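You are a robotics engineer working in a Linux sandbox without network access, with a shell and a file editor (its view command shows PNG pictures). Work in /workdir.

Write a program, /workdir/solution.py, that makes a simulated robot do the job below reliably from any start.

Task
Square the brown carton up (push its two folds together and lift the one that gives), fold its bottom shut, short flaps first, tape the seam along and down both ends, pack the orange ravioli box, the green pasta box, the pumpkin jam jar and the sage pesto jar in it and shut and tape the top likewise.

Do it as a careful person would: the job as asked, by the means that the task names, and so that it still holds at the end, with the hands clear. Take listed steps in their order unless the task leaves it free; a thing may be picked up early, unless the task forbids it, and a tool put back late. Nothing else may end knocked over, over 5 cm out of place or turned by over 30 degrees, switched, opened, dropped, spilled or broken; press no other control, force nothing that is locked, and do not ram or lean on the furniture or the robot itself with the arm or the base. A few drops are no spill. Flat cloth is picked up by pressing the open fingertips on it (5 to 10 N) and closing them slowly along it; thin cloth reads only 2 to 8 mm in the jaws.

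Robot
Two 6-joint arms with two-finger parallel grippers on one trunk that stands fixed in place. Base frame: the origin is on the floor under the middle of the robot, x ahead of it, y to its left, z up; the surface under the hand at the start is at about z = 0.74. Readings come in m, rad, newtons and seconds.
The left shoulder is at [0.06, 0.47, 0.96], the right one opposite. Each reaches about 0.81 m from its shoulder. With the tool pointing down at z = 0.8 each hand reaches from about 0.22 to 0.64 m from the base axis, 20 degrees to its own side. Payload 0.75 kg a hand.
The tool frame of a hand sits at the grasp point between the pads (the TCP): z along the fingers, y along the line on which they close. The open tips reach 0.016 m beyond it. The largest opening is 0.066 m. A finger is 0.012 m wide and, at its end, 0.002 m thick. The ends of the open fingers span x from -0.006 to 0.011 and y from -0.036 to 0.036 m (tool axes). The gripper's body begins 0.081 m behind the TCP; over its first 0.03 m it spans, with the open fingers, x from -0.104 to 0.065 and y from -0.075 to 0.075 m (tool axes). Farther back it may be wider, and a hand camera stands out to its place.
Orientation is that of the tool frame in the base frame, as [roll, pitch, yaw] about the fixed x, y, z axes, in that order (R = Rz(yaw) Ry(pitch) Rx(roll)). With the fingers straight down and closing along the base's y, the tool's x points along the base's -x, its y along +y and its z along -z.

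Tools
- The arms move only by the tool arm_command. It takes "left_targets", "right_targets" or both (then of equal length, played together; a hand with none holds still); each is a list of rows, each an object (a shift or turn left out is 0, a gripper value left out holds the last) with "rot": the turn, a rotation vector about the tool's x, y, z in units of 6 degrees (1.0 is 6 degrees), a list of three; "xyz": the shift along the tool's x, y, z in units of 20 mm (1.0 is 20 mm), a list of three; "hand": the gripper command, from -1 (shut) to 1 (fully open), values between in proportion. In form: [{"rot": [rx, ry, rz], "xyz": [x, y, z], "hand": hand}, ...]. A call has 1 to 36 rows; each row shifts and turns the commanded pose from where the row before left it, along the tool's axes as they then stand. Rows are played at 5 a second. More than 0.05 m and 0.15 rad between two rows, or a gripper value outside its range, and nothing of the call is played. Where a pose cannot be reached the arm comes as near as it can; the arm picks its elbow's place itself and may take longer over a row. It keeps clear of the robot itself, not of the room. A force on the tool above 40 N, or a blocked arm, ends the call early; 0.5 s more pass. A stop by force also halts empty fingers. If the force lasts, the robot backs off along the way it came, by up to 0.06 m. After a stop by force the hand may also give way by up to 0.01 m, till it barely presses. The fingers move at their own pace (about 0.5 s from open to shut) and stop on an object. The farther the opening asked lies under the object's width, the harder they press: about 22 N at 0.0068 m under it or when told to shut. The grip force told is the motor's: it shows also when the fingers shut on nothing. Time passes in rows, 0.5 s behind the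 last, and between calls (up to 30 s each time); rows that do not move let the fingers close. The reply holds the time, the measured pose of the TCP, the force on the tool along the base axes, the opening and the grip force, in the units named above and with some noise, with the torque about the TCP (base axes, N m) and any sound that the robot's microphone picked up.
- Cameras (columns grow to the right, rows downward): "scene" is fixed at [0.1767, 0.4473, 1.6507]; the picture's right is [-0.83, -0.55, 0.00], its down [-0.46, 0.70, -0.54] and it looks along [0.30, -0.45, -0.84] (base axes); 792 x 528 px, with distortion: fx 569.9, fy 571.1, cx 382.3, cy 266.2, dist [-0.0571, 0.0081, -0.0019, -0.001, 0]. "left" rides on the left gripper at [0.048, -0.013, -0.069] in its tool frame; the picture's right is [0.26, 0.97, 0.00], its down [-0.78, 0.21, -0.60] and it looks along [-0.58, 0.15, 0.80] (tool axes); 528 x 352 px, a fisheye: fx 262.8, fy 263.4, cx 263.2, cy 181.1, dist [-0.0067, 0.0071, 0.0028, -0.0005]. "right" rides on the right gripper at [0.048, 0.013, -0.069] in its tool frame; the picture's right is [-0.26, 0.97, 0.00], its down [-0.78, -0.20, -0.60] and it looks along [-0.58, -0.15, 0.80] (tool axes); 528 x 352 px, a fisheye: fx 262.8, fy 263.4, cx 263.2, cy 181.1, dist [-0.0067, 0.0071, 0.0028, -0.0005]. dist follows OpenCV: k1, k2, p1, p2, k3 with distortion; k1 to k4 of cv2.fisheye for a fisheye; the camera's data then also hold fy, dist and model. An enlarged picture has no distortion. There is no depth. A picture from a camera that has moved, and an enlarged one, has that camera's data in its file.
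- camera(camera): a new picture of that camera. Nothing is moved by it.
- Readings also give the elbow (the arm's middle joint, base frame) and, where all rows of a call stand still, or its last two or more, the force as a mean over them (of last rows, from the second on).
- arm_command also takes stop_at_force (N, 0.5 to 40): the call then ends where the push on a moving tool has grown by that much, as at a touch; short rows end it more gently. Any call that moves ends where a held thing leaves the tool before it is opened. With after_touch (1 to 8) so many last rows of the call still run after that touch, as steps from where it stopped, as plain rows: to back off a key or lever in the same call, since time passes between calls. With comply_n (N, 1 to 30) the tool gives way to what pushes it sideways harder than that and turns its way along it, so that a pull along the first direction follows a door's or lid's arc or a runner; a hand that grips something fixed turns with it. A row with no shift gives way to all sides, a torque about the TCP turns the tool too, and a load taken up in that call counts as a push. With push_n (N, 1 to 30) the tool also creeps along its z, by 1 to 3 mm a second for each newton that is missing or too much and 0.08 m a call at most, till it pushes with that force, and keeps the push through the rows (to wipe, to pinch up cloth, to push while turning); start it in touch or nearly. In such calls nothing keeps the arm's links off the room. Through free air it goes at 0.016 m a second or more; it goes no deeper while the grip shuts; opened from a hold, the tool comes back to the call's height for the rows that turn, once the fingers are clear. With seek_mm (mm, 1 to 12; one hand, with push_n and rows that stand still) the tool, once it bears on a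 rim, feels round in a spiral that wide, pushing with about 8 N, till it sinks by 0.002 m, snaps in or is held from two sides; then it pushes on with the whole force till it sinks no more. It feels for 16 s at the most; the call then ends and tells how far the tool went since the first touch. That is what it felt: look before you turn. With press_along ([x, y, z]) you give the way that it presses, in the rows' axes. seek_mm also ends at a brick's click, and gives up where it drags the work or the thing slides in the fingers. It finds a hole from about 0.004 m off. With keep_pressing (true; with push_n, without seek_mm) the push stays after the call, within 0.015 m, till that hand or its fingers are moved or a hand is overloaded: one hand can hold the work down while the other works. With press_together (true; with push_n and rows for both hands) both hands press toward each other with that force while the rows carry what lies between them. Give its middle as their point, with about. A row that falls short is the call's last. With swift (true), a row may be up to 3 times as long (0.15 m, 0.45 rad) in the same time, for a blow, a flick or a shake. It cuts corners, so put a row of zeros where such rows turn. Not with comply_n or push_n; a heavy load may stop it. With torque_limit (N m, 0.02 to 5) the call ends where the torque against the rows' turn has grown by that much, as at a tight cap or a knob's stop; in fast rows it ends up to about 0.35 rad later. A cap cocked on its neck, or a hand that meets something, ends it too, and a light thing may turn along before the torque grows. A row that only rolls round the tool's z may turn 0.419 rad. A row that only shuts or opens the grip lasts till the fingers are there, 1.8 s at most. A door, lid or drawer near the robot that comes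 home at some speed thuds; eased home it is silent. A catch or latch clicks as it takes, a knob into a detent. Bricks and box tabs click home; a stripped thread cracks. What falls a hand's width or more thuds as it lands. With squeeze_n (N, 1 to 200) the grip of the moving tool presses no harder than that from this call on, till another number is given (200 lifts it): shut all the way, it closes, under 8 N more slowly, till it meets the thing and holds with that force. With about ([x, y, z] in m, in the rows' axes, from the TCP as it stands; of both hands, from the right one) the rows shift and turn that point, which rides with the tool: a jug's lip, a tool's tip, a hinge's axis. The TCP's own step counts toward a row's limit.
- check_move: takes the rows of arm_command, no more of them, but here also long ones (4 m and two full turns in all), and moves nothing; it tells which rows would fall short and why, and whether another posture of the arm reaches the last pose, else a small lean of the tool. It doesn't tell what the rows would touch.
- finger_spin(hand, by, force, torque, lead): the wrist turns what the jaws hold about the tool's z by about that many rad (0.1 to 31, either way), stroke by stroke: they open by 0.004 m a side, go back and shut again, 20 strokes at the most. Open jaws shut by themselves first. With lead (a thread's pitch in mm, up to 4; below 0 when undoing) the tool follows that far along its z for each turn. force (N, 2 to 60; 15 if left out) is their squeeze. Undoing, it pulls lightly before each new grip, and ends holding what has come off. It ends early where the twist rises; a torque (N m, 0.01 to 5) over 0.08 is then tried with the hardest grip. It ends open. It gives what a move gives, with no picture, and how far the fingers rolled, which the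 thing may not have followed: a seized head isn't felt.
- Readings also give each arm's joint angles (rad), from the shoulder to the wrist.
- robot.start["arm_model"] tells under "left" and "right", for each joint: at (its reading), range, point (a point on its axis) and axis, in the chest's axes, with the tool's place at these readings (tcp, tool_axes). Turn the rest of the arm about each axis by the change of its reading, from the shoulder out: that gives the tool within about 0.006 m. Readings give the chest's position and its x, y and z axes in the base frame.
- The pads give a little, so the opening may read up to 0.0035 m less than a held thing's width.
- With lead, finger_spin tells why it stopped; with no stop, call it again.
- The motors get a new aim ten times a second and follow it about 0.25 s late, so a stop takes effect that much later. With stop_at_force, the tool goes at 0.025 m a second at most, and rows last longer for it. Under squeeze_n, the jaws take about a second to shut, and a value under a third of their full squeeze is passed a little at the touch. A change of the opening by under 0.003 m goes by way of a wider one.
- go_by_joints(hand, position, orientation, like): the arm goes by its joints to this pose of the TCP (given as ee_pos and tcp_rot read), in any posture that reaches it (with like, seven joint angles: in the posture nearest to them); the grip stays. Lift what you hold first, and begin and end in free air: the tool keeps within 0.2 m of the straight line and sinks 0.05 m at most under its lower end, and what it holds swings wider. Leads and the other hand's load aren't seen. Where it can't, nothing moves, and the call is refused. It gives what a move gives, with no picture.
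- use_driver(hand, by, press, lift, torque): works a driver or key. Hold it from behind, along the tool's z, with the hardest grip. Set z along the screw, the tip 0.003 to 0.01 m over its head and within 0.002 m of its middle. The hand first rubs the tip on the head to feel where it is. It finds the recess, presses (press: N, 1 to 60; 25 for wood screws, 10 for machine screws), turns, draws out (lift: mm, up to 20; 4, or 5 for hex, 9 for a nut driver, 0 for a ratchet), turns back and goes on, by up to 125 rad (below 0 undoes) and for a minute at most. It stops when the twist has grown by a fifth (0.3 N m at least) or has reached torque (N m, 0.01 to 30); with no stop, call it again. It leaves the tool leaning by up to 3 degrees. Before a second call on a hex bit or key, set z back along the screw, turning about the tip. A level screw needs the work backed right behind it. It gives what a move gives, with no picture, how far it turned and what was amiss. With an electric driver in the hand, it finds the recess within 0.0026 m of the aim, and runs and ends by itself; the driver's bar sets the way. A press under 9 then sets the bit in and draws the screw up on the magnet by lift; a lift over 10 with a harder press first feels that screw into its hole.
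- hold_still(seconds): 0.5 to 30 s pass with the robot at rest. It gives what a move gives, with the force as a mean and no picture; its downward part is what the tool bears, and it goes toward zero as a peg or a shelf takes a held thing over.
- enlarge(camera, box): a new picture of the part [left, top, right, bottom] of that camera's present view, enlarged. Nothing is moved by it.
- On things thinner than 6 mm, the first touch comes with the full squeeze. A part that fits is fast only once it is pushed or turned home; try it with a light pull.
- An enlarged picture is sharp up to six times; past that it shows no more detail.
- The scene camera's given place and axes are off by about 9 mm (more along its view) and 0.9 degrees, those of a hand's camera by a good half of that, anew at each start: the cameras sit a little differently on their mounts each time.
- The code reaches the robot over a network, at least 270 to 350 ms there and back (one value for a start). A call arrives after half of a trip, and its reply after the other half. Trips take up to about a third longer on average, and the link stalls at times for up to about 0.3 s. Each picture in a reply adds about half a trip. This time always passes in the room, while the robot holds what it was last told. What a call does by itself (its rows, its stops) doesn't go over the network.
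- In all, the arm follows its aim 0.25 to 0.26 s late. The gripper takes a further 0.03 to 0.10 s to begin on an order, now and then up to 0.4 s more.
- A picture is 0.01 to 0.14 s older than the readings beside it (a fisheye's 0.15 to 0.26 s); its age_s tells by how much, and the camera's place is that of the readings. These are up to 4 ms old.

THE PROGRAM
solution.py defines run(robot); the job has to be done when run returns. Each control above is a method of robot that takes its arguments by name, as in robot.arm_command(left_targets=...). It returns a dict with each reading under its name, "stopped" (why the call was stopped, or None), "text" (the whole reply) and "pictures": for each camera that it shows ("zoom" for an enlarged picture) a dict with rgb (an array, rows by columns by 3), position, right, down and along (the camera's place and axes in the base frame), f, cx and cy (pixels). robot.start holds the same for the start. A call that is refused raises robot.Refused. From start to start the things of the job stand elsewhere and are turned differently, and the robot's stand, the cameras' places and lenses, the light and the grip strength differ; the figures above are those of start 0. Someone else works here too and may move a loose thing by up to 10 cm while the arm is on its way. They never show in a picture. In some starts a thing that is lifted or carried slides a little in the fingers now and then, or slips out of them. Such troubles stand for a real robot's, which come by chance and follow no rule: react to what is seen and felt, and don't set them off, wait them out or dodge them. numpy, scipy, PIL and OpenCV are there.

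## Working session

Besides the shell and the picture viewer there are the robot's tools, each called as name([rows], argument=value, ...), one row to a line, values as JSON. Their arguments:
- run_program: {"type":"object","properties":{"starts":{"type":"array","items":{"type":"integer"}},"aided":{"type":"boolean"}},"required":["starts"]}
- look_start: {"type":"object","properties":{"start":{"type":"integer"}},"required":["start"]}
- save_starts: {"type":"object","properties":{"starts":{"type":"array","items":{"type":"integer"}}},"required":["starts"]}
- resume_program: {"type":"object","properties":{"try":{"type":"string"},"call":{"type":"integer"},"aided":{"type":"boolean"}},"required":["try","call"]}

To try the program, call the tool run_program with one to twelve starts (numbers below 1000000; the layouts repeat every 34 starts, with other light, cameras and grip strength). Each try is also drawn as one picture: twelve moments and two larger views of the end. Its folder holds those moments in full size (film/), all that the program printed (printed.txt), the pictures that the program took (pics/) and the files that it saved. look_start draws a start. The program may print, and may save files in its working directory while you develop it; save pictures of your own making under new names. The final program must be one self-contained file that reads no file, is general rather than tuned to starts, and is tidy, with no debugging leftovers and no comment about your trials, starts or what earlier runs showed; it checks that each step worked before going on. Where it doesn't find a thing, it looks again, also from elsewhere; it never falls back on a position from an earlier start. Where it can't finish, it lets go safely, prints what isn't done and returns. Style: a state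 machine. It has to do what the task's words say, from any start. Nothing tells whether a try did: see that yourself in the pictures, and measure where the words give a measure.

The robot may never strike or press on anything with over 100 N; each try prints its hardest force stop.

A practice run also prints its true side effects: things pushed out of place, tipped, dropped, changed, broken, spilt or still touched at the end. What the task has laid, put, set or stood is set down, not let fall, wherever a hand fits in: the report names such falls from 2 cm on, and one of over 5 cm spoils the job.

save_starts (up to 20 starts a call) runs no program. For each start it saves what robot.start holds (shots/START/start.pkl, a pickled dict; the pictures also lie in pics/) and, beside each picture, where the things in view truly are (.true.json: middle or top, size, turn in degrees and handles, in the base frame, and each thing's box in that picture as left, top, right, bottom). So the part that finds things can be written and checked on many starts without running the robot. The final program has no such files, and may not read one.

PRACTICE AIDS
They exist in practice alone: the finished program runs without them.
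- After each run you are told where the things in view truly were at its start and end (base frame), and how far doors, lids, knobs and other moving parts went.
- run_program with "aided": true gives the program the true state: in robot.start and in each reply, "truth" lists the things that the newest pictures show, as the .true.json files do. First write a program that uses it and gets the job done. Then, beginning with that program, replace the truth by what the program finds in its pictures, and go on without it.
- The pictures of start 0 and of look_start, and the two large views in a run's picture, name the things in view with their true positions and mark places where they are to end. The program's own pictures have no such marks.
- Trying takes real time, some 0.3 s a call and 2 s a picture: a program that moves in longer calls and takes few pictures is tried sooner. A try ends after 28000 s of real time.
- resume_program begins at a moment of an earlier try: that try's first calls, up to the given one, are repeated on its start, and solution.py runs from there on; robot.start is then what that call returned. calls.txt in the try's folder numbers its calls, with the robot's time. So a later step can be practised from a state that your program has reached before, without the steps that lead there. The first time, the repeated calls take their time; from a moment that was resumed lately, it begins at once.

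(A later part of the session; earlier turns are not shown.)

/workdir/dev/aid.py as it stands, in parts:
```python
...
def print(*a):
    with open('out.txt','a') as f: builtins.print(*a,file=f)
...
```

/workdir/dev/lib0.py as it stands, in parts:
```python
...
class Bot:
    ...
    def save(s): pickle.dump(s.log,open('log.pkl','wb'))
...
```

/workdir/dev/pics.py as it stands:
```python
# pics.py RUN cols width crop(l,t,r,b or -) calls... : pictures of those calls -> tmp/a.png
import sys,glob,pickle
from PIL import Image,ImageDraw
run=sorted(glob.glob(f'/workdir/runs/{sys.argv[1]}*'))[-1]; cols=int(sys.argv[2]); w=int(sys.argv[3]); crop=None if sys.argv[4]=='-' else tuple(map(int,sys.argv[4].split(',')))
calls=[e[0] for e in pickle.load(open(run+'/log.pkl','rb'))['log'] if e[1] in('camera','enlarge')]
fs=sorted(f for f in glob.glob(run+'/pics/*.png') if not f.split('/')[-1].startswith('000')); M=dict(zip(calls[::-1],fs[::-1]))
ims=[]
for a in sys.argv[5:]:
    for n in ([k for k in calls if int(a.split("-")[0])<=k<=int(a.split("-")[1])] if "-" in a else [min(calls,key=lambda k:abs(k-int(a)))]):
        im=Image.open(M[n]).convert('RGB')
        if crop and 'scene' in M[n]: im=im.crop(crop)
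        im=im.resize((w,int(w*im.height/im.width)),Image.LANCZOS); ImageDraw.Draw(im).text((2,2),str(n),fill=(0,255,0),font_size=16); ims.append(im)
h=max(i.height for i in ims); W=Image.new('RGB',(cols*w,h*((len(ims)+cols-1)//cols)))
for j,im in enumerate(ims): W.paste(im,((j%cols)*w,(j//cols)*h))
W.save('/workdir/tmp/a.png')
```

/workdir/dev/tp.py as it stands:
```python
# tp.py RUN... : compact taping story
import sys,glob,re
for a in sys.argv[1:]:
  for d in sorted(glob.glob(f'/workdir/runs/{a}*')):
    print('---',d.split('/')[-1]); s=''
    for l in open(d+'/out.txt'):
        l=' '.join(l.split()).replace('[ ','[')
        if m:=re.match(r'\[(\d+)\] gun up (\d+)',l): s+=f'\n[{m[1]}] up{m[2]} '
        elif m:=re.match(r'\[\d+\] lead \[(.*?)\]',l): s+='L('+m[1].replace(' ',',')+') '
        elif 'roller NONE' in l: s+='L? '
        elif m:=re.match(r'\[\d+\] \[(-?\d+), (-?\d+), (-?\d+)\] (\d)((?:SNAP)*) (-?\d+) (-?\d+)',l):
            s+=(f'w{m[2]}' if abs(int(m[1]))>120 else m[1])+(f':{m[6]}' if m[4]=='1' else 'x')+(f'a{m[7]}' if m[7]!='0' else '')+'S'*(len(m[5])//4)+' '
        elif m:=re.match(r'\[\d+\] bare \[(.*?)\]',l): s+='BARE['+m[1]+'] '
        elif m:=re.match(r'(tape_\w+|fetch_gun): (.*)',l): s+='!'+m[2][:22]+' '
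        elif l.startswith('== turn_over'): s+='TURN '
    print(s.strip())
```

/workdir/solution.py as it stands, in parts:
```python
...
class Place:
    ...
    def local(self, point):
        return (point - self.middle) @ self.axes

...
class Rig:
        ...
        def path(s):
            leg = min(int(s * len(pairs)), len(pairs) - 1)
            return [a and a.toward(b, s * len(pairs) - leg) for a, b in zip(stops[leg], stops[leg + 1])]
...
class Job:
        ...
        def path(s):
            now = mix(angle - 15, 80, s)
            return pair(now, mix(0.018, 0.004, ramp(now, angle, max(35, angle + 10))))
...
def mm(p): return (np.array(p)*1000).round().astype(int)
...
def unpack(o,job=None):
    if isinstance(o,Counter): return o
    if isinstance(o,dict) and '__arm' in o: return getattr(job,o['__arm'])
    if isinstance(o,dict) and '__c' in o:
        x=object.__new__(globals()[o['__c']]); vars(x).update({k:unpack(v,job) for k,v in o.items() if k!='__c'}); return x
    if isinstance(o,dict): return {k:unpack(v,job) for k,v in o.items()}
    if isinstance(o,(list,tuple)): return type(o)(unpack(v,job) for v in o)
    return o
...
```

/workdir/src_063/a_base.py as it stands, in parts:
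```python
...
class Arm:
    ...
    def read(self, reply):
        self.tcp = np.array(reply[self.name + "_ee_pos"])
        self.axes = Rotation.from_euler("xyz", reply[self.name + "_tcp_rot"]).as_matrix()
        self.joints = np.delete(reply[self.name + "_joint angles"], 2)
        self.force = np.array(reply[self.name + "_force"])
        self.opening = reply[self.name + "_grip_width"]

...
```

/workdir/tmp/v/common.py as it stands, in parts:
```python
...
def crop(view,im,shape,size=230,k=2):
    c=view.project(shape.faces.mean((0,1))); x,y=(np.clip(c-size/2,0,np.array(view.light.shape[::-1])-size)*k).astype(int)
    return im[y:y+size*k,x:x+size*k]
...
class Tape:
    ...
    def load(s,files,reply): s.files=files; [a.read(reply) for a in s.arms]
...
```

```bash
cd /workdir && cat > dev/barepics.py <<'E'
# barepics.py RUN:k ... : crops of both views at the k-th tape check -> tmp/a.png
import sys,glob,pickle,re
from PIL import Image,ImageDraw
ims=[]
for a in sys.argv[1:]:
    r,k=a.split(':'); run=sorted(glob.glob(f'/workdir/runs/{r}*'))[-1]
    calls=[e[0] for e in pickle.load(open(run+'/log.pkl','rb'))['log'] if e[1] in('camera','enlarge')]
    fs=sorted((f for f in glob.glob(run+'/pics/*.png') if not f.split('/')[-1].startswith('000')),key=lambda f:int(f.split('/')[-1].split('_')[0]))
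    m=re.findall(r'\[(\d+)\] bare (\[.*?\]) (\[.*?\])',open(run+'/out.txt').read())[int(k)]; n=int(m[0]); print(a,*[' '.join(x.split()) for x in m],len(calls),len(fs))
    print([f.split('/')[-1] for f in fs[-3:]],calls[-3:])
E
python3 dev/barepics.py 063_start40:0 063_start64:0 063_start57:1; grep -n "camera" runs/063_start57/calls.txt | tail -5; ls runs/063_start57/pics | wc -l;  ls runs/063_start57/pics | grep png | tr '\n' ' '
```

```text
063_start40:0 626 [128 146] [ 20 20 76 79 80 77 71 102 98 97 94 94 85 2 1] 179 179
['1579_right.png', '1596_left.png', '1597_right.png'] [1509, 1526, 1527]
063_start64:0 388 [128 146] [30 35 89 93 95 91 88 88 86 83 75 68 65 4 1] 143 143
['1319_right.png', '1322_left.png', '1323_right.png'] [1254, 1256, 1257]
063_start57:1 877 [] [28 29 81 81 82 81 79 95 93 88 81 80 77 54 41] 102 102
['931_right.png', '933_left.png', '934_right.png'] [874, 876, 877]
870:870 1620.1 s camera
873:873 1629.5 s camera
874:874 1630.0 s camera
876:876 1634.7 s camera
877:877 1635.2 s camera
210
000_left.png 000_right.png 000_scene.png 003_left.png 004_right.png 007_left.png 008_right.png 010_left.png 011_right.png 014_left.png 015_right.png 017_left.png 018_right.png 021_left.png 023_left.png 025_right.png 028_right.png 044_left.png 045_right.png 087_left.png 088_right.png 103_left.png 104_right.png 114_left.png 116_right.png 129_left.png 130_right.png 145_left.png 146_right.png 161_left.png 162_right.png 183_right.png 207_right.png 209_right.png 212_right.png 215_right.png 227_left.png 267_left.png 285_left.png 299_left.png 387_right.png 390_left.png 391_right.png 393_left.png 394_right.png 407_left.png 408_right.png 426_left.png 427_right.png 441_left.png 442_right.png 444_left.png 448_left.png 450_left.png 463_left.png 469_right.png 473_right.png 489_left.png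 490_right.png 492_left.png 496_left.png 498_left.png 511_left.png 515_right.png 517_right.png 531_left.png 532_right.png 534_left.png 538_left.png 540_left.png 552_left.png 557_right.png 559_right.png 572_left.png 573_right.png 575_left.png 579_left.png 581_left.png 594_left.png 598_right.png 600_right.png 613_left.png 614_right.png 627_left.png 628_right.png 638_left.png 639_right.png 655_left.png 656_right.png 669_left.png 670_right.png 694_right.png 721_right.png 723_right.png 726_right.png 728_right.png 739_left.png 773_left.png 792_left.png 808_left.png 926_right.png 930_left.png 931_right.png 933_left.png 934_right.png 
```

```bash
cd /workdir && cat > dev/barepics.py <<'E'
# barepics.py RUN:k ... : both views at the k-th tape check -> tmp/a.png
import sys,glob,pickle,re
from PIL import Image,ImageDraw
ims=[]
for a in sys.argv[1:]:
    r,k,*w=a.split(':'); run=sorted(glob.glob(f'/workdir/runs/{r}*'))[-1]
    calls=[e[0] for e in pickle.load(open(run+'/log.pkl','rb'))['log'] if e[1] in('camera','enlarge')]
    fs=sorted((f for f in glob.glob(run+'/pics/*.png') if not f.split('/')[-1].startswith('000')),key=lambda f:int(f.split('/')[-1].split('_')[0])); M=dict(zip(calls,fs))
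    m=re.findall(r'\[(\d+)\] bare (\[.*?\]) (\[.*?\])',open(run+'/out.txt').read())[int(k)]; n=int(m[0]); print(a,*[' '.join(x.split()) for x in m])
    for c in (n-1,n):
        if w and w[0] not in M[c].split('_')[-1][0]: continue
        im=Image.open(M[c]).convert('RGB').crop((130,0,400,230)).resize((405,345),Image.LANCZOS); ImageDraw.Draw(im).text((2,2),a[9:],fill=(0,255,0),font_size=16); ims.append(im)
W=Image.new('RGB',(405*4,345*((len(ims)+3)//4)))
for j,im in enumerate(ims): W.paste(im,(j%4*405,j//4*345))
W.save('/workdir/tmp/a.png')
E
sed -i 's/fs=sorted(f for f in glob.glob(run+.\/pics\/\*.png.) if not f.split(.\/.)\[-1\].startswith(.000.));/fs=sorted((f for f in glob.glob(run+"\/pics\/*.png") if not f.split("\/")[-1].startswith("000")),key=lambda f:int(f.split("\/")[-1].split("_")[0]));/' dev/pics.py
python3 dev/barepics.py 063_start40:0:l 063_start40:3:l 063_start64:0:l 063_start64:1:l 063_start64:2:l 063_start45:0:l 063_start45:2:l 063_start51:0:l 063_start51:3:l 063_start44:0:l 063_start44:1:l 063_start57:1:l
```

```text
063_start40:0:l 626 [128 146] [ 20 20 76 79 80 77 71 102 98 97 94 94 85 2 1]
063_start40:3:l 1012 [128 146] [25 26 82 83 83 80 76 99 97 93 89 86 78 1 0]
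063_start64:0:l 388 [128 146] [30 35 89 93 95 91 88 88 86 83 75 68 65 4 1]
063_start64:1:l 505 [146] [18 15 87 94 94 93 91 89 88 88 84 78 72 94 4]
063_start64:2:l 597 [] [ 27 33 91 93 93 90 88 88 85 82 75 72 71 105 100]
063_start45:0:l 365 [128 146] [38 45 87 90 92 90 88 92 94 96 89 86 79 4 1]
063_start45:2:l 559 [] [ 28 33 87 90 92 90 89 94 95 95 94 90 87 110 101]
063_start51:0:l 476 [146] [ 24 26 80 84 83 80 75 98 98 97 100 94 85 115 0]
063_start51:3:l 1029 [] [ 16 21 80 86 85 83 80 101 102 102 102 101 93 101 90]
063_start44:0:l 544 [ 80 100 128 146] [ 26 14 78 73 72 70 64 105 103 100 100 4 1 0 0]
063_start44:1:l 755 [] [ 27 30 72 74 73 67 57 103 99 95 93 95 91 112 108]
063_start57:1:l 877 [] [28 29 81 81 82 81 79 95 93 88 81 80 77 54 41]
```

View /workdir/tmp/a.png

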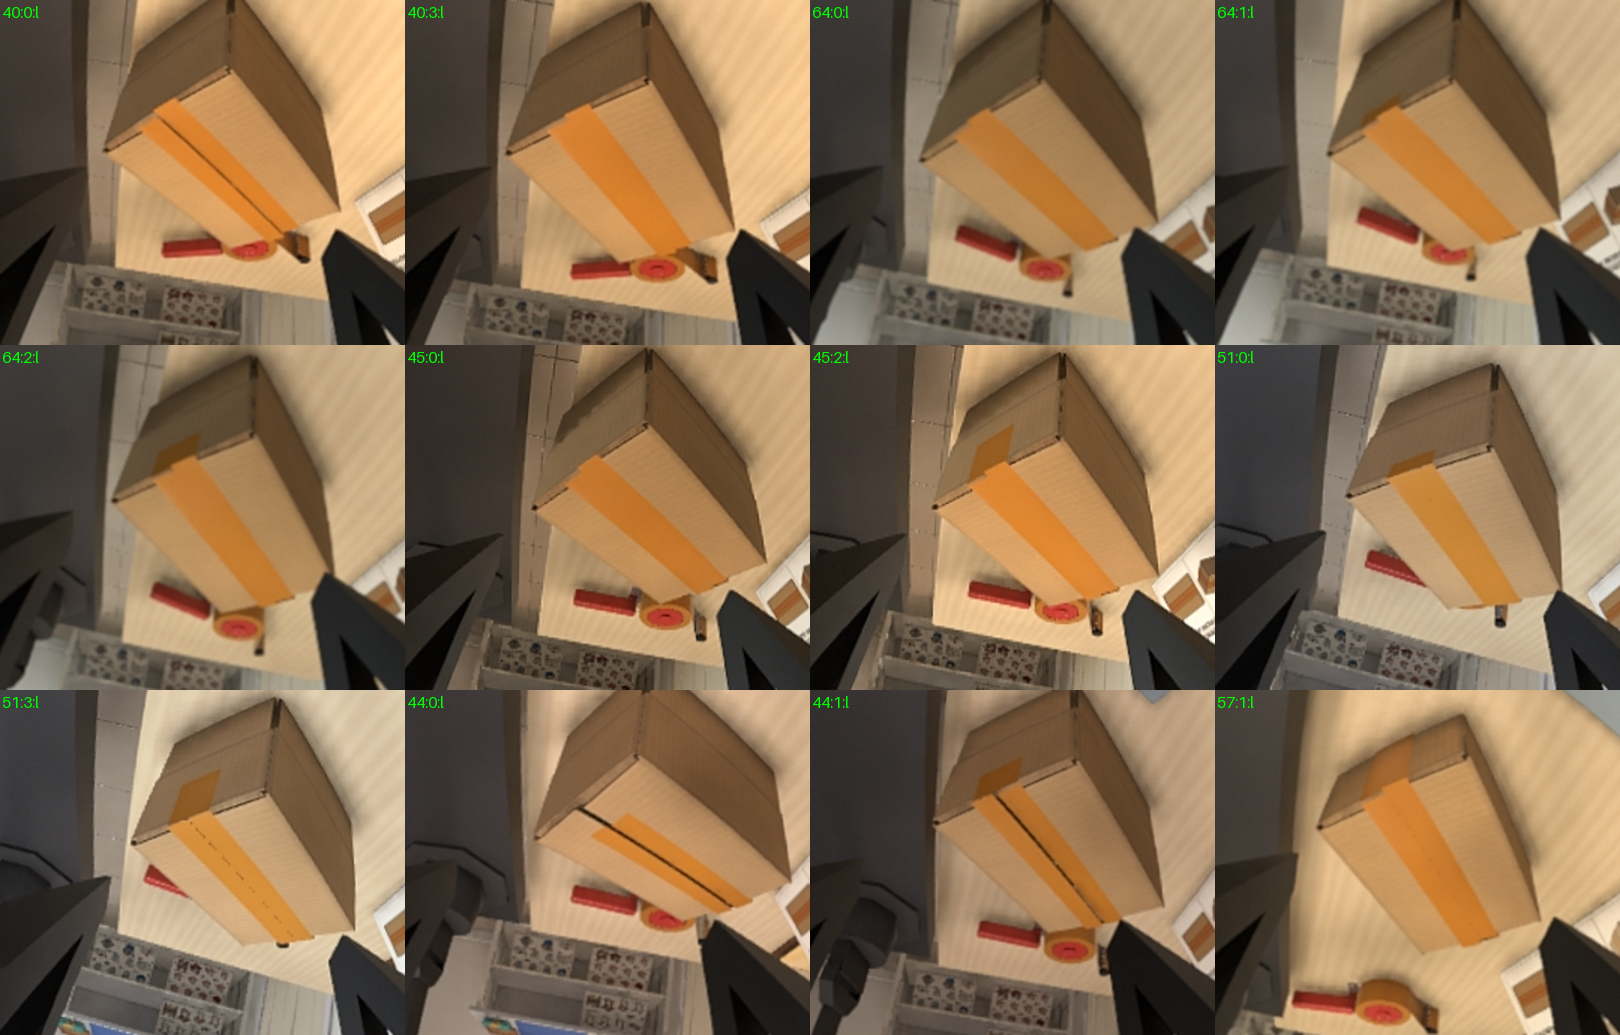

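```bash
cd /workdir && cat > dev/far.py <<'E'
# far.py RUN... : per pass, the calls from the last top dab to the cut
import sys,glob,re,pickle,numpy as np,base64
sys.path.insert(0,'/workdir'); exec(open('/workdir/solution.py').read())
for a in sys.argv[1:]:
    r,*ks=a.split(':'); d=sorted(glob.glob(f'/workdir/runs/{r}*'))[-1]; L=pickle.load(open(d+'/log.pkl','rb')); log={e[0]:e for e in L['log']}
    S=L['snap']; P=[(s,t,u) for s,t,u in zip(S,S[1:],S[2:]) if s[1]=='tape_end']
    for k in map(int,ks):
        s,t,u=P[k]; box=unpack(pickle.loads(s[2])['job']['box']); out=''; print('---',a,k,mm(box.middle),round(box.yaw),round(box.corner))
        on=False
        for n in range(s[0]+1,u[0]+1):
            _,c,kw,r,A=log[n]
            if 'right_force' not in r: continue
            p=mm(box.local(A['right'][1])-Z*0.054); h=''.join(x[7:] for x in r['text'].splitlines() if x.startswith('heard'))
            on=on or p[1]>135
            if on and (h or n>t[0] or r['stopped'] or np.array(r['right_force'])@box.v>6): out+=f"{n}({p[0]},{p[1]},{p[2]})F{np.array(r['right_force'])@box.v:.0f}{' '+h.upper() if h else ''}{' STOP' if r['stopped'] else ''} "
        print(out)
E
python3 dev/far.py 063_start40:1 063_start64:0:1:2 063_start45:0:1:2:3 063_start57:0:1 063_start58:0:1 063_start49:0
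```

```text
(no output)
```

```bash
cd /workdir && cat out.txt; rm out.txt; sed -i "s#^for a in sys.argv\[1:\]:#del print\nfor a in sys.argv[1:]:#" dev/far.py
```

```text
--- 063_start40:1 1 [ 343 -159  865] 44 92
689(2,153,-10)F12 690(2,149,-7)F17 691(4,144,-6)F17 692(6,142,-5)F16 693(6,141,-4)F15 694(6,137,-3)F17 695(6,135,-4)F15 696(4,131,-4)F15 697(4,127,-5)F16 698(4,125,-4)F16 699(4,122,-2)F16 700(6,120,0)F16 701(8,119,1)F17 702(8,115,1)F14 703(6,106,0)F14 704(5,103,0)F14 705(5,100,-1)F14 706(5,97,-2)F14 RIP 707(5,123,-5)F-10 RIP 711(2,121,-20)F24 712(5,120,-19)F24 713(5,101,-21)F9 714(3,92,-23)F14 RIP 715(3,120,-24)F-11 RIP 718(7,125,-36)F24 719(7,125,-36)F9 720(8,124,-36)F15 721(5,118,-36)F12 722(5,118,-37)F20 723(5,112,-38)F20 724(5,109,-38)F25 725(5,106,-38)F25 726(6,101,-38)F24 727(6,100,-38)F24 729(3,181,112)F0 SNAP 
--- 063_start64:0:1:2 0 [ 348 -164  865] 50 92
332(24,155,-2)F9 333(23,152,-4)F13 334(23,149,-2)F12 335(23,146,-3)F12 336(24,143,-3)F13 337(22,140,-4)F13 338(23,138,-3)F12 339(25,136,-1)F12 340(26,132,2)F13 341(27,128,2)F12 342(25,124,3)F11 343(24,120,2)F11 344(25,116,1)F11 345(26,114,0)F11 346(25,109,0)F11 347(24,106,0)F11 RIP 348(25,132,-2)F-9 RIP 351(22,116,-20)F11 RIP 352(23,139,-20)F-10 RIP 355(24,149,-39)F8 356(24,139,-38)F23 357(25,138,-38)F15 358(25,136,-38)F21 359(25,135,-38)F20 360(25,131,-38)F20 361(22,108,-37)F9 362(19,102,-37)F10 363(21,99,-37)F10 364(22,96,-36)F11 365(24,92,-37)F10 367(22,183,99)F3 SNAP 
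--- 063_start64:0:1:2 1 [ 345 -158  865] 45 92
453(13,156,1)F14 454(11,152,3)F16 455(11,149,5)F16 456(11,148,5)F16 457(11,148,6)F18 458(11,147,6)F18 459(12,147,6)F21 460(12,147,6)F14 461(15,134,11)F8 462(13,127,9)F12 463(12,122,9)F14 464(11,118,8)F14 465(13,115,6)F12 RIP 466(13,142,6)F-11 RIP 467(13,148,-6)F6 469(10,123,-15)F15 RIP 470(12,146,-14)F-12 RIP 471(14,160,-24)F6 472(14,159,-25)F9 473(15,160,-27)F13 474(11,137,-30)F23 475(10,134,-30)F24 476(10,132,-30)F25 477(10,130,-30)F24 478(11,125,-31)F22 479(12,124,-30)F23 480(12,122,-31)F24 481(13,116,-31)F23 482(13,115,-30)F22 483(12,113,-31)F24 484(7,143,-59)F-12 RIP 485(11,172,115)F1 SNAP 
--- 063_start64:0:1:2 2 [ 344 -160  865] 45 92
561(14,153,-27)F14 562(16,149,-25)F15 563(15,145,-22)F14 564(15,142,-21)F9 565(15,141,-24)F15 566(15,141,-25)F16 567(15,140,-24)F17 RIP 570(14,145,-46)F14 571(13,142,-44)F14 572(16,140,-42)F14 573(16,140,-42)F17 574(16,140,-41)F12 575(15,139,-40)F18 RIP 577(14,173,107)F3 SNAP 
--- 063_start45:0:1:2:3 0 [ 347 -168  865] 54 92
299(1,160,-1)F7 300(0,161,1)F11 301(0,161,4)F7 302(1,158,15)F11 303(0,155,13)F9 304(-1,151,11)F9 305(-1,147,7)F11 306(-1,145,7)F13 307(0,142,8)F11 308(1,139,8)F12 309(1,134,9)F11 310(1,130,9)F11 311(1,127,9)F11 312(1,124,8)F11 313(1,121,8)F10 314(0,118,8)F10 RIP 315(1,143,6)F-9 RIP 318(-1,125,-12)F9 RIP 319(-1,151,-12)F-7 RIP 321(5,155,-19)F10 322(6,157,-22)F10 323(-3,127,-28)F9 RIP 325(-5,204,109)F1 SNAP 
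--- 063_start45:0:1:2:3 1 [ 341 -162  865] 45 92
477(21,159,-19)F12 478(21,162,-14)F10 479(21,162,-9)F14 480(20,158,5)F14 481(18,153,2)F14 482(19,151,-3)F13 483(19,147,-7)F14 484(20,144,-8)F15 485(20,144,-7)F17 486(20,142,-5)F17 487(21,139,-3)F16 488(21,137,-2)F16 489(22,137,-1)F20 490(22,137,-1)F20 491(22,137,-1)F19 492(22,137,-1)F23 493(22,131,-3)F20 494(21,131,-4)F22 495(21,123,-6)F22 496(20,122,-6)F23 497(20,120,-6)F25 498(20,115,-7)F23 499(20,114,-7)F23 500(20,113,-7)F23 501(20,107,-8)F22 502(14,163,-36)F-13 RIP 505(36,161,-12)F7 506(35,157,3)F15 507(34,153,-1)F14 508(34,149,-4)F13 509(34,147,-6)F15 510(34,144,-8)F14 511(34,141,-7)F15 512(35,138,-9)F14 513(35,135,-7)F15 514(34,132,-8)F14 515(34,129,-7)F14 516(36,125,-7)F13 517(35,123,-8)F14 518(35,119,-8)F13 519(35,117,-8)F13 520(35,116,-9)F14 521(36,112,-8)F13 522(36,110,-6)F15 523(36,110,-6)F15 524(36,109,-6)F18 RIP 527(35,111,-29)F14 528(35,110,-27)F16 529(35,110,-26)F17 RIP 532(33,110,-46)F13 533(35,110,-45)F16 534(34,109,-44)F16 535(35,109,-43)F16 536(36,108,-42)F16 537(36,107,-40)F18 538(37,105,-40)F17 RIP 540(31,178,114)F1 SNAP 
--- 063_start45:0:1:2:3 2 [ 357 -128  794] 42 89
1336(10,158,-12)F12 1337(9,159,-11)F17 1338(9,159,-11)F18 1339(10,154,1)F12 1340(10,151,0)F17 1341(9,147,-2)F17 1342(10,144,-5)F17 1343(10,140,-6)F18 1344(11,140,-5)F17 1345(9,137,-1)F17 1346(11,131,1)F16 1347(11,126,1)F16 1348(11,123,1)F15 1349(11,120,1)F15 1350(11,115,0)F14 1351(10,111,-1)F15 1352(10,107,-2)F14 1353(10,103,-3)F14 RIP 1354(12,129,-2)F-13 RIP 1357(10,119,-19)F15 1358(10,117,-19)F14 1359(11,114,-19)F14 RIP 1360(12,138,-18)F-14 RIP 1362(16,144,-28)F9 1363(13,147,-31)F7 1364(5,116,-37)F15 1365(4,111,-37)F14 1366(6,109,-37)F13 1367(8,105,-38)F13 1368(9,102,-38)F13 1369(9,98,-38)F13 1370(9,94,-38)F13 1371(10,90,-39)F13 1372(10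,87,-39)F12 1373(9,83,-40)F11 1375(-2,190,94)F1 SNAP 
--- 063_start45:0:1:2:3 3 [ 355 -125  794] 41 88
1476(29,150,-14)F21 1477(29,147,-14)F19 1478(29,143,-15)F20 1479(29,141,-18)F19 1480(29,140,-16)F21 1481(29,139,-15)F21 RIP 1484(28,142,-30)F20 1485(28,139,-33)F19 1486(28,139,-36)F20 1487(29,138,-34)F21 RIP 1490(26,141,-49)F19 1491(26,138,-53)F18 1492(28,137,-54)F21 RIP 1494(19,153,-83)F-13 STOP 1495(26,158,138)F1 SNAP 
--- 063_start57:0:1 0 [ 345 -162  865] 39 88
309(21,160,-11)F19 310(21,161,-2)F9 311(21,157,4)F19 312(22,153,1)F15 313(21,150,0)F18 314(22,148,-1)F18 315(22,144,1)F17 316(21,141,1)F18 317(21,139,-1)F18 318(22,139,-1)F18 319(22,138,-2)F17 320(21,137,-2)F21 RIP 323(21,137,-25)F18 324(21,136,-22)F19 RIP 327(20,141,-41)F16 328(20,138,-37)F17 329(20,137,-37)F17 330(20,137,-37)F19 331(21,136,-36)F20 RIP 333(20,172,111)F1 SNAP 
--- 063_start57:0:1 1 [ 332 -162  794] 41 91
803(22,157,1)F17 804(20,152,0)F17 805(21,148,-3)F16 806(21,145,-3)F17 807(21,142,-3)F16 808(22,139,-4)F15 809(22,137,-3)F17 810(23,136,-2)F17 811(23,135,-1)F18 812(23,135,-1)F15 813(25,134,0)F21 814(25,134,0)F17 815(25,133,1)F23 816(24,133,1)F21 817(25,133,1)F22 818(25,133,1)F20 819(23,127,0)F16 820(22,125,0)F24 821(22,120,-2)F25 822(22,121,-2)F27 823(23,119,-2)F27 824(16,161,-27)F-16 RIP 826(39,162,-4)F18 827(36,156,6)F18 828(36,153,1)F17 829(38,149,0)F18 830(38,146,-3)F18 831(37,143,-3)F17 832(37,140,-3)F17 833(37,137,-4)F16 834(36,133,-5)F16 835(37,131,-4)F16 836(37,127,-4)F16 837(37,124,-4)F15 838(37,123,-3)F16 839(38,121,-1)F16 840(39,121,-1)F17 RIP 843(35,125,-28)F18 844(36,124,-25)F17 845(37,123,-23)F18 846(38,122,-21)F20 RIP 851(33,121,-41)F17 852(34,121,-40)F19 853(35,120,-38)F18 RIP 855(31,173,102)F1 SNAP 
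--- 063_start58:0:1 0 [ 335 -176  865] 32 88
627(38,151,-13)F21 629(39,146,-10)F22 631(38,140,-7)F19 633(41,136,-5)F11 634(40,132,-8)F21 635(40,130,-8)F21 636(40,129,-8)F24 637(39,127,-8)F24 RIP 638(39,148,1)F14 640(37,129,-30)F21 641(37,127,-27)F21 642(38,127,-27)F24 643(38,126,-26)F24 RIP 646(37,129,-47)F17 647(37,127,-43)F21 648(37,126,-43)F22 649(39,126,-42)F23 650(39,125,-42)F23 651(39,124,-42)F18 652(40,122,-40)F22 653(39,118,-40)F23 654(38,115,-39)F22 655(39,112,-39)F23 657(36,179,113)F2 SNAP 
--- 063_start58:0:1 1 [ 390 -156  794] 35 91
1122(8,154,-19)F18 1123(8,149,-17)F19 1124(9,147,-14)F19 1125(10,144,-11)F18 1126(10,141,-12)F19 1127(10,138,-11)F18 1128(10,135,-13)F18 1129(11,133,-13)F18 1130(10,131,-13)F11 1131(10,131,-14)F19 1132(10,130,-14)F21 RIP 1135(7,131,-37)F19 1136(9,131,-33)F19 1137(9,130,-31)F20 1138(9,129,-29)F20 RIP 1141(5,130,-55)F17 1142(6,130,-50)F18 1143(8,129,-49)F20 1144(9,129,-48)F19 SNAP, RIP 1146(6,177,108)F2 SNAP 
--- 063_start49:0 0 [ 376 -197  865] 43 88
323(20,159,-15)F9 326(22,158,9)F13 327(21,154,6)F11 328(22,152,2)F9 329(20,149,-2)F9 330(20,146,-5)F11 331(20,142,-7)F11 332(20,139,-6)F13 333(20,137,-7)F11 334(20,134,-5)F13 335(21,132,-3)F13 336(22,131,-3)F15 RIP 339(20,135,-28)F15 340(20,135,-25)F15 341(22,134,-23)F16 RIP 344(20,136,-43)F13 345(20,133,-41)F12 346(20,133,-41)F14 347(21,133,-40)F15 348(23,133,-39)F5 RIP 350(20,171,110)F2 SNAP 
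```

```bash
cd /workdir && python3 dev/tp.py 063_start53 063_start55; python3 dev/far.py 063_start51:0:3 | cut -c1-1500; for s in 53 55 58 45; do grep -E "roller" runs/063_start$s/out.txt | tr -s ' ' | sed 's/\[ /[/g' | head -7 | tr '\n' ';' | sed 's/roller//g'; echo; done
```

```text
--- 063_start53
[269] up22 L? L? w-42x w-42xa15 w-42xa-15 w-25x w-25xa15 w-25xa-15 w-9x w-9xa15 w-9xa-15 !no tape sticks to the  
[580] up22 L(18,0,-15) w-42x w-42xa15 w-42xa-15 w-25x w-25xa15 w-25xa-15 w-9x w-9xa15 w-9xa-15 L? L? -94x -68x L? L? -42x -16x !no tape sticks to the  
[912] up22 L(13,0,4) w-42x w-42xa15 w-42xa-15 w-25x w-25xa15 w-25xa-15 w-9x w-9xa15 w-9xa-15 L(-13,0,-6) -94x -68:-1 L(-19,0,-7) -42:-2 -16:7 L(-21,0,-7) 12:1 40:4 68:4 92x 112:-8 w-4x w-4xa15 w-4xa-15 w-21x w-21xa15S w-21xa-15S w-38xS w-38xa15S w-38xa-15S BARE[-146 128 146] 
[1490] up22 L(3,0,36) w-42:0 w-25:-3 w-9:-3 L(-8,0,-10) L(-14,0,-16) L(-15,0,-16) 112xS 112xa14S 112:4a-14S w-4xS w-4xa15S w-4xa-15S w-21:-22S w-38:-25S
--- 063_start55
[196] up22 L? L? w-42x w-42xa15 w-42xa-15 w-25x w-25xa15 w-25xa-15 w-9x w-9xa15 w-9xa-15 !no tape sticks to the  
[489] up22 L? L(-22,0,19) w-42x w-42xa15 w-42xa-15 w-25x w-25xa15 w-25xa-15 w-9x w-9xa15 w-9xa-15 L(4,0,-12) -94:-10 -68x L(1,0,-6) -42x -16x !no tape sticks to the  
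[883] up22 L(-5,0,5) w-42x w-42xa15 w-42xa-15 w-25x w-25xa15 w-25xa-15 w-9x w-9xa15 w-9xa-15 -94x -68x L(12,0,-2) -42:10 -16:4 L(14,0,2) 12:-5 40:-2 68:-5 92:-5 112:-11 w-4:-22 w-21x w-38x BARE[-146 128 146] BARE[-146 128 146] 
[1455] up22 L(-19,0,13) w-42x w-42:0a15 w-25:0 w-9x L(-17,0,2) L(-20,0,9) L(-15,0,-4) 112:-2S w-4:-25S w-21:-22S w-38:-16S BARE[] TURN
--- 063_start51:0:3 0 [ 372 -175  865] 46 88
421(7,154,-5)F13 422(8,152,-5)F14 423(7,149,-4)F12 424(6,145,-4)F12 425(7,144,-6)F13 426(8,142,-5)F12 427(8,142,-5)F12 428(7,140,-4)F15 429(8,140,-6)F11 RIP 432(8,140,-23)F14 433(10,140,-23)F14 434(10,139,-22)F15 435(9,139,-22)F16 436(9,139,-22)F17 437(8,137,-23)F15 438(8,137,-23)F18 439(8,136,-22)F14 440(8,133,-21)F18 441(7,128,-21)F18 444(10,138,-43)F12 445(9,133,-39)F12 446(8,130,-37)F12 447(7,128,-38)F12 448(7,128,-38)F14 449(7,128,-40)F15 450(8,127,-41)F15 451(8,127,-41)F9 453(8,127,-40)F10 455(5,174,113)F1 SNAP 
--- 063_start51:0:3 3 [ 377 -181  865] 43 90
925(13,153,-25)F14 926(14,150,-23)F14 927(12,147,-22)F14 928(12,145,-22)F14 929(12,140,-22)F14 930(12,138,-22)F14 931(12,136,-21)F14 932(13,135,-23)F15 933(13,134,-22)F15 934(14,134,-23)F16 935(15,133,-22)F17 936(15,132,-22)F13 937(14,131,-20)F8 938(14,128,-20)F13 939(14,126,-21)F19 940(13,122,-22)F19 941(12,117,-22)F19 942(12,116,-21)F20 943(11,112,-22)F17 944(12,111,-23)F20 945(12,109,-21)F19 946(12,104,-23)F19 949(26,155,-26)F14 950(27,151,-25)F15 951(28,147,-22)F14 952(27,144,-22)F13 953(27,141,-21)F13 954(28,139,-23)F13 955(28,137,-22)F13 956(28,134,-21)F13 957(27,128,-21)F12 958(27,126,-21)F13 959(27,122,-21)F13 960(26,119,-21)F13 961(28,117,-22)F12 962(28,113,-21)F13 963(28,110,-22)F12 964(28,108,-21)F12 965(29,106,-20)F11 966(29,106,-22)F14 967(29,106,-23)F10 968(29,105,-23)F15 969(29,105,-23)F15 970(28,105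,-22)F7 972(-2,161,-28)F13 973(-3,160,-21)F13 974(-5,154,-20)F13 975(-3,151,-21)F14 976(-2,148,-21)F14 977(-1,144,-20)F13 978(-1,142,-21)F14 979(-2,140,-21)F13 980(-1,137,-20)F12 981(-3,133,-20)F12 982(-3,131,-22)F13 983(-2,128,-23)F11 984(-2,125,-21)F13 985(-3,121,-22)F12 986(-3,118,-22)F13 987(-1,117,-22)F12 988(-1,112,-20)F12 989(-2,110,-20)F13 990(-2,108,-21)F11 991(-1,105,-22)F13 992(-1,104,-22)F8 993(-2,104,-23)F16 RIP 996(-2,105,-42)F12 997(-2,105,-42)F14 998(-2,104,-42)F16 999(-2,103,-40)F16 1000(-2,103,-40)F17 1001(-2,103,-40)F13 1002(-1,102,-39)F13 1003(-1,100,-39)F10 1004(-1,96,-38)F16 1005(-2,93,-39)F18 1006(-3,89,-38)F18 1008(-4,167,112)F2 SNAP 
 [275]  NONE; [277]  NONE; [586]  [-17 -145 46] err [-14 3 49]; [791]  NONE; [794]  NONE; [827]  NONE; [831]  NONE;
 [202]  NONE; [206]  NONE; [495]  NONE; [499]  [20 -144 33] err [33 -6 -10]; [682]  [-29 -101 70] err [7 16 14]; [704]  [4 -39 22] err [17 15 5]; [889]  [4 -142 24] err [16 -8 7];
 [395]  NONE; [399]  NONE; [553]  [-1 -100 41] err [4 4 17]; [565]  [-22 -42 18] err [-4 2 5]; [580]  [-6 -15 36] err [4 -1 11]; [1015]  [-3 -145 43] err [-6 2 3]; [1047]  [0 -100 33] err [-2 -1 5];
 [193]  [9 -146 26] err [-12 2 4]; [223]  [5 -99 38] err [-3 11 3]; [243]  [-1 -42 30] err [-5 11 5]; [259]  [-1 -16 22] err [-4 10 1]; [434]  [-4 -146 32] err [-2 3 1]; [440]  [-3 -100 41] err [-5 7 3]; [443]  [-3 -42 28] err [-6 7 4];
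```

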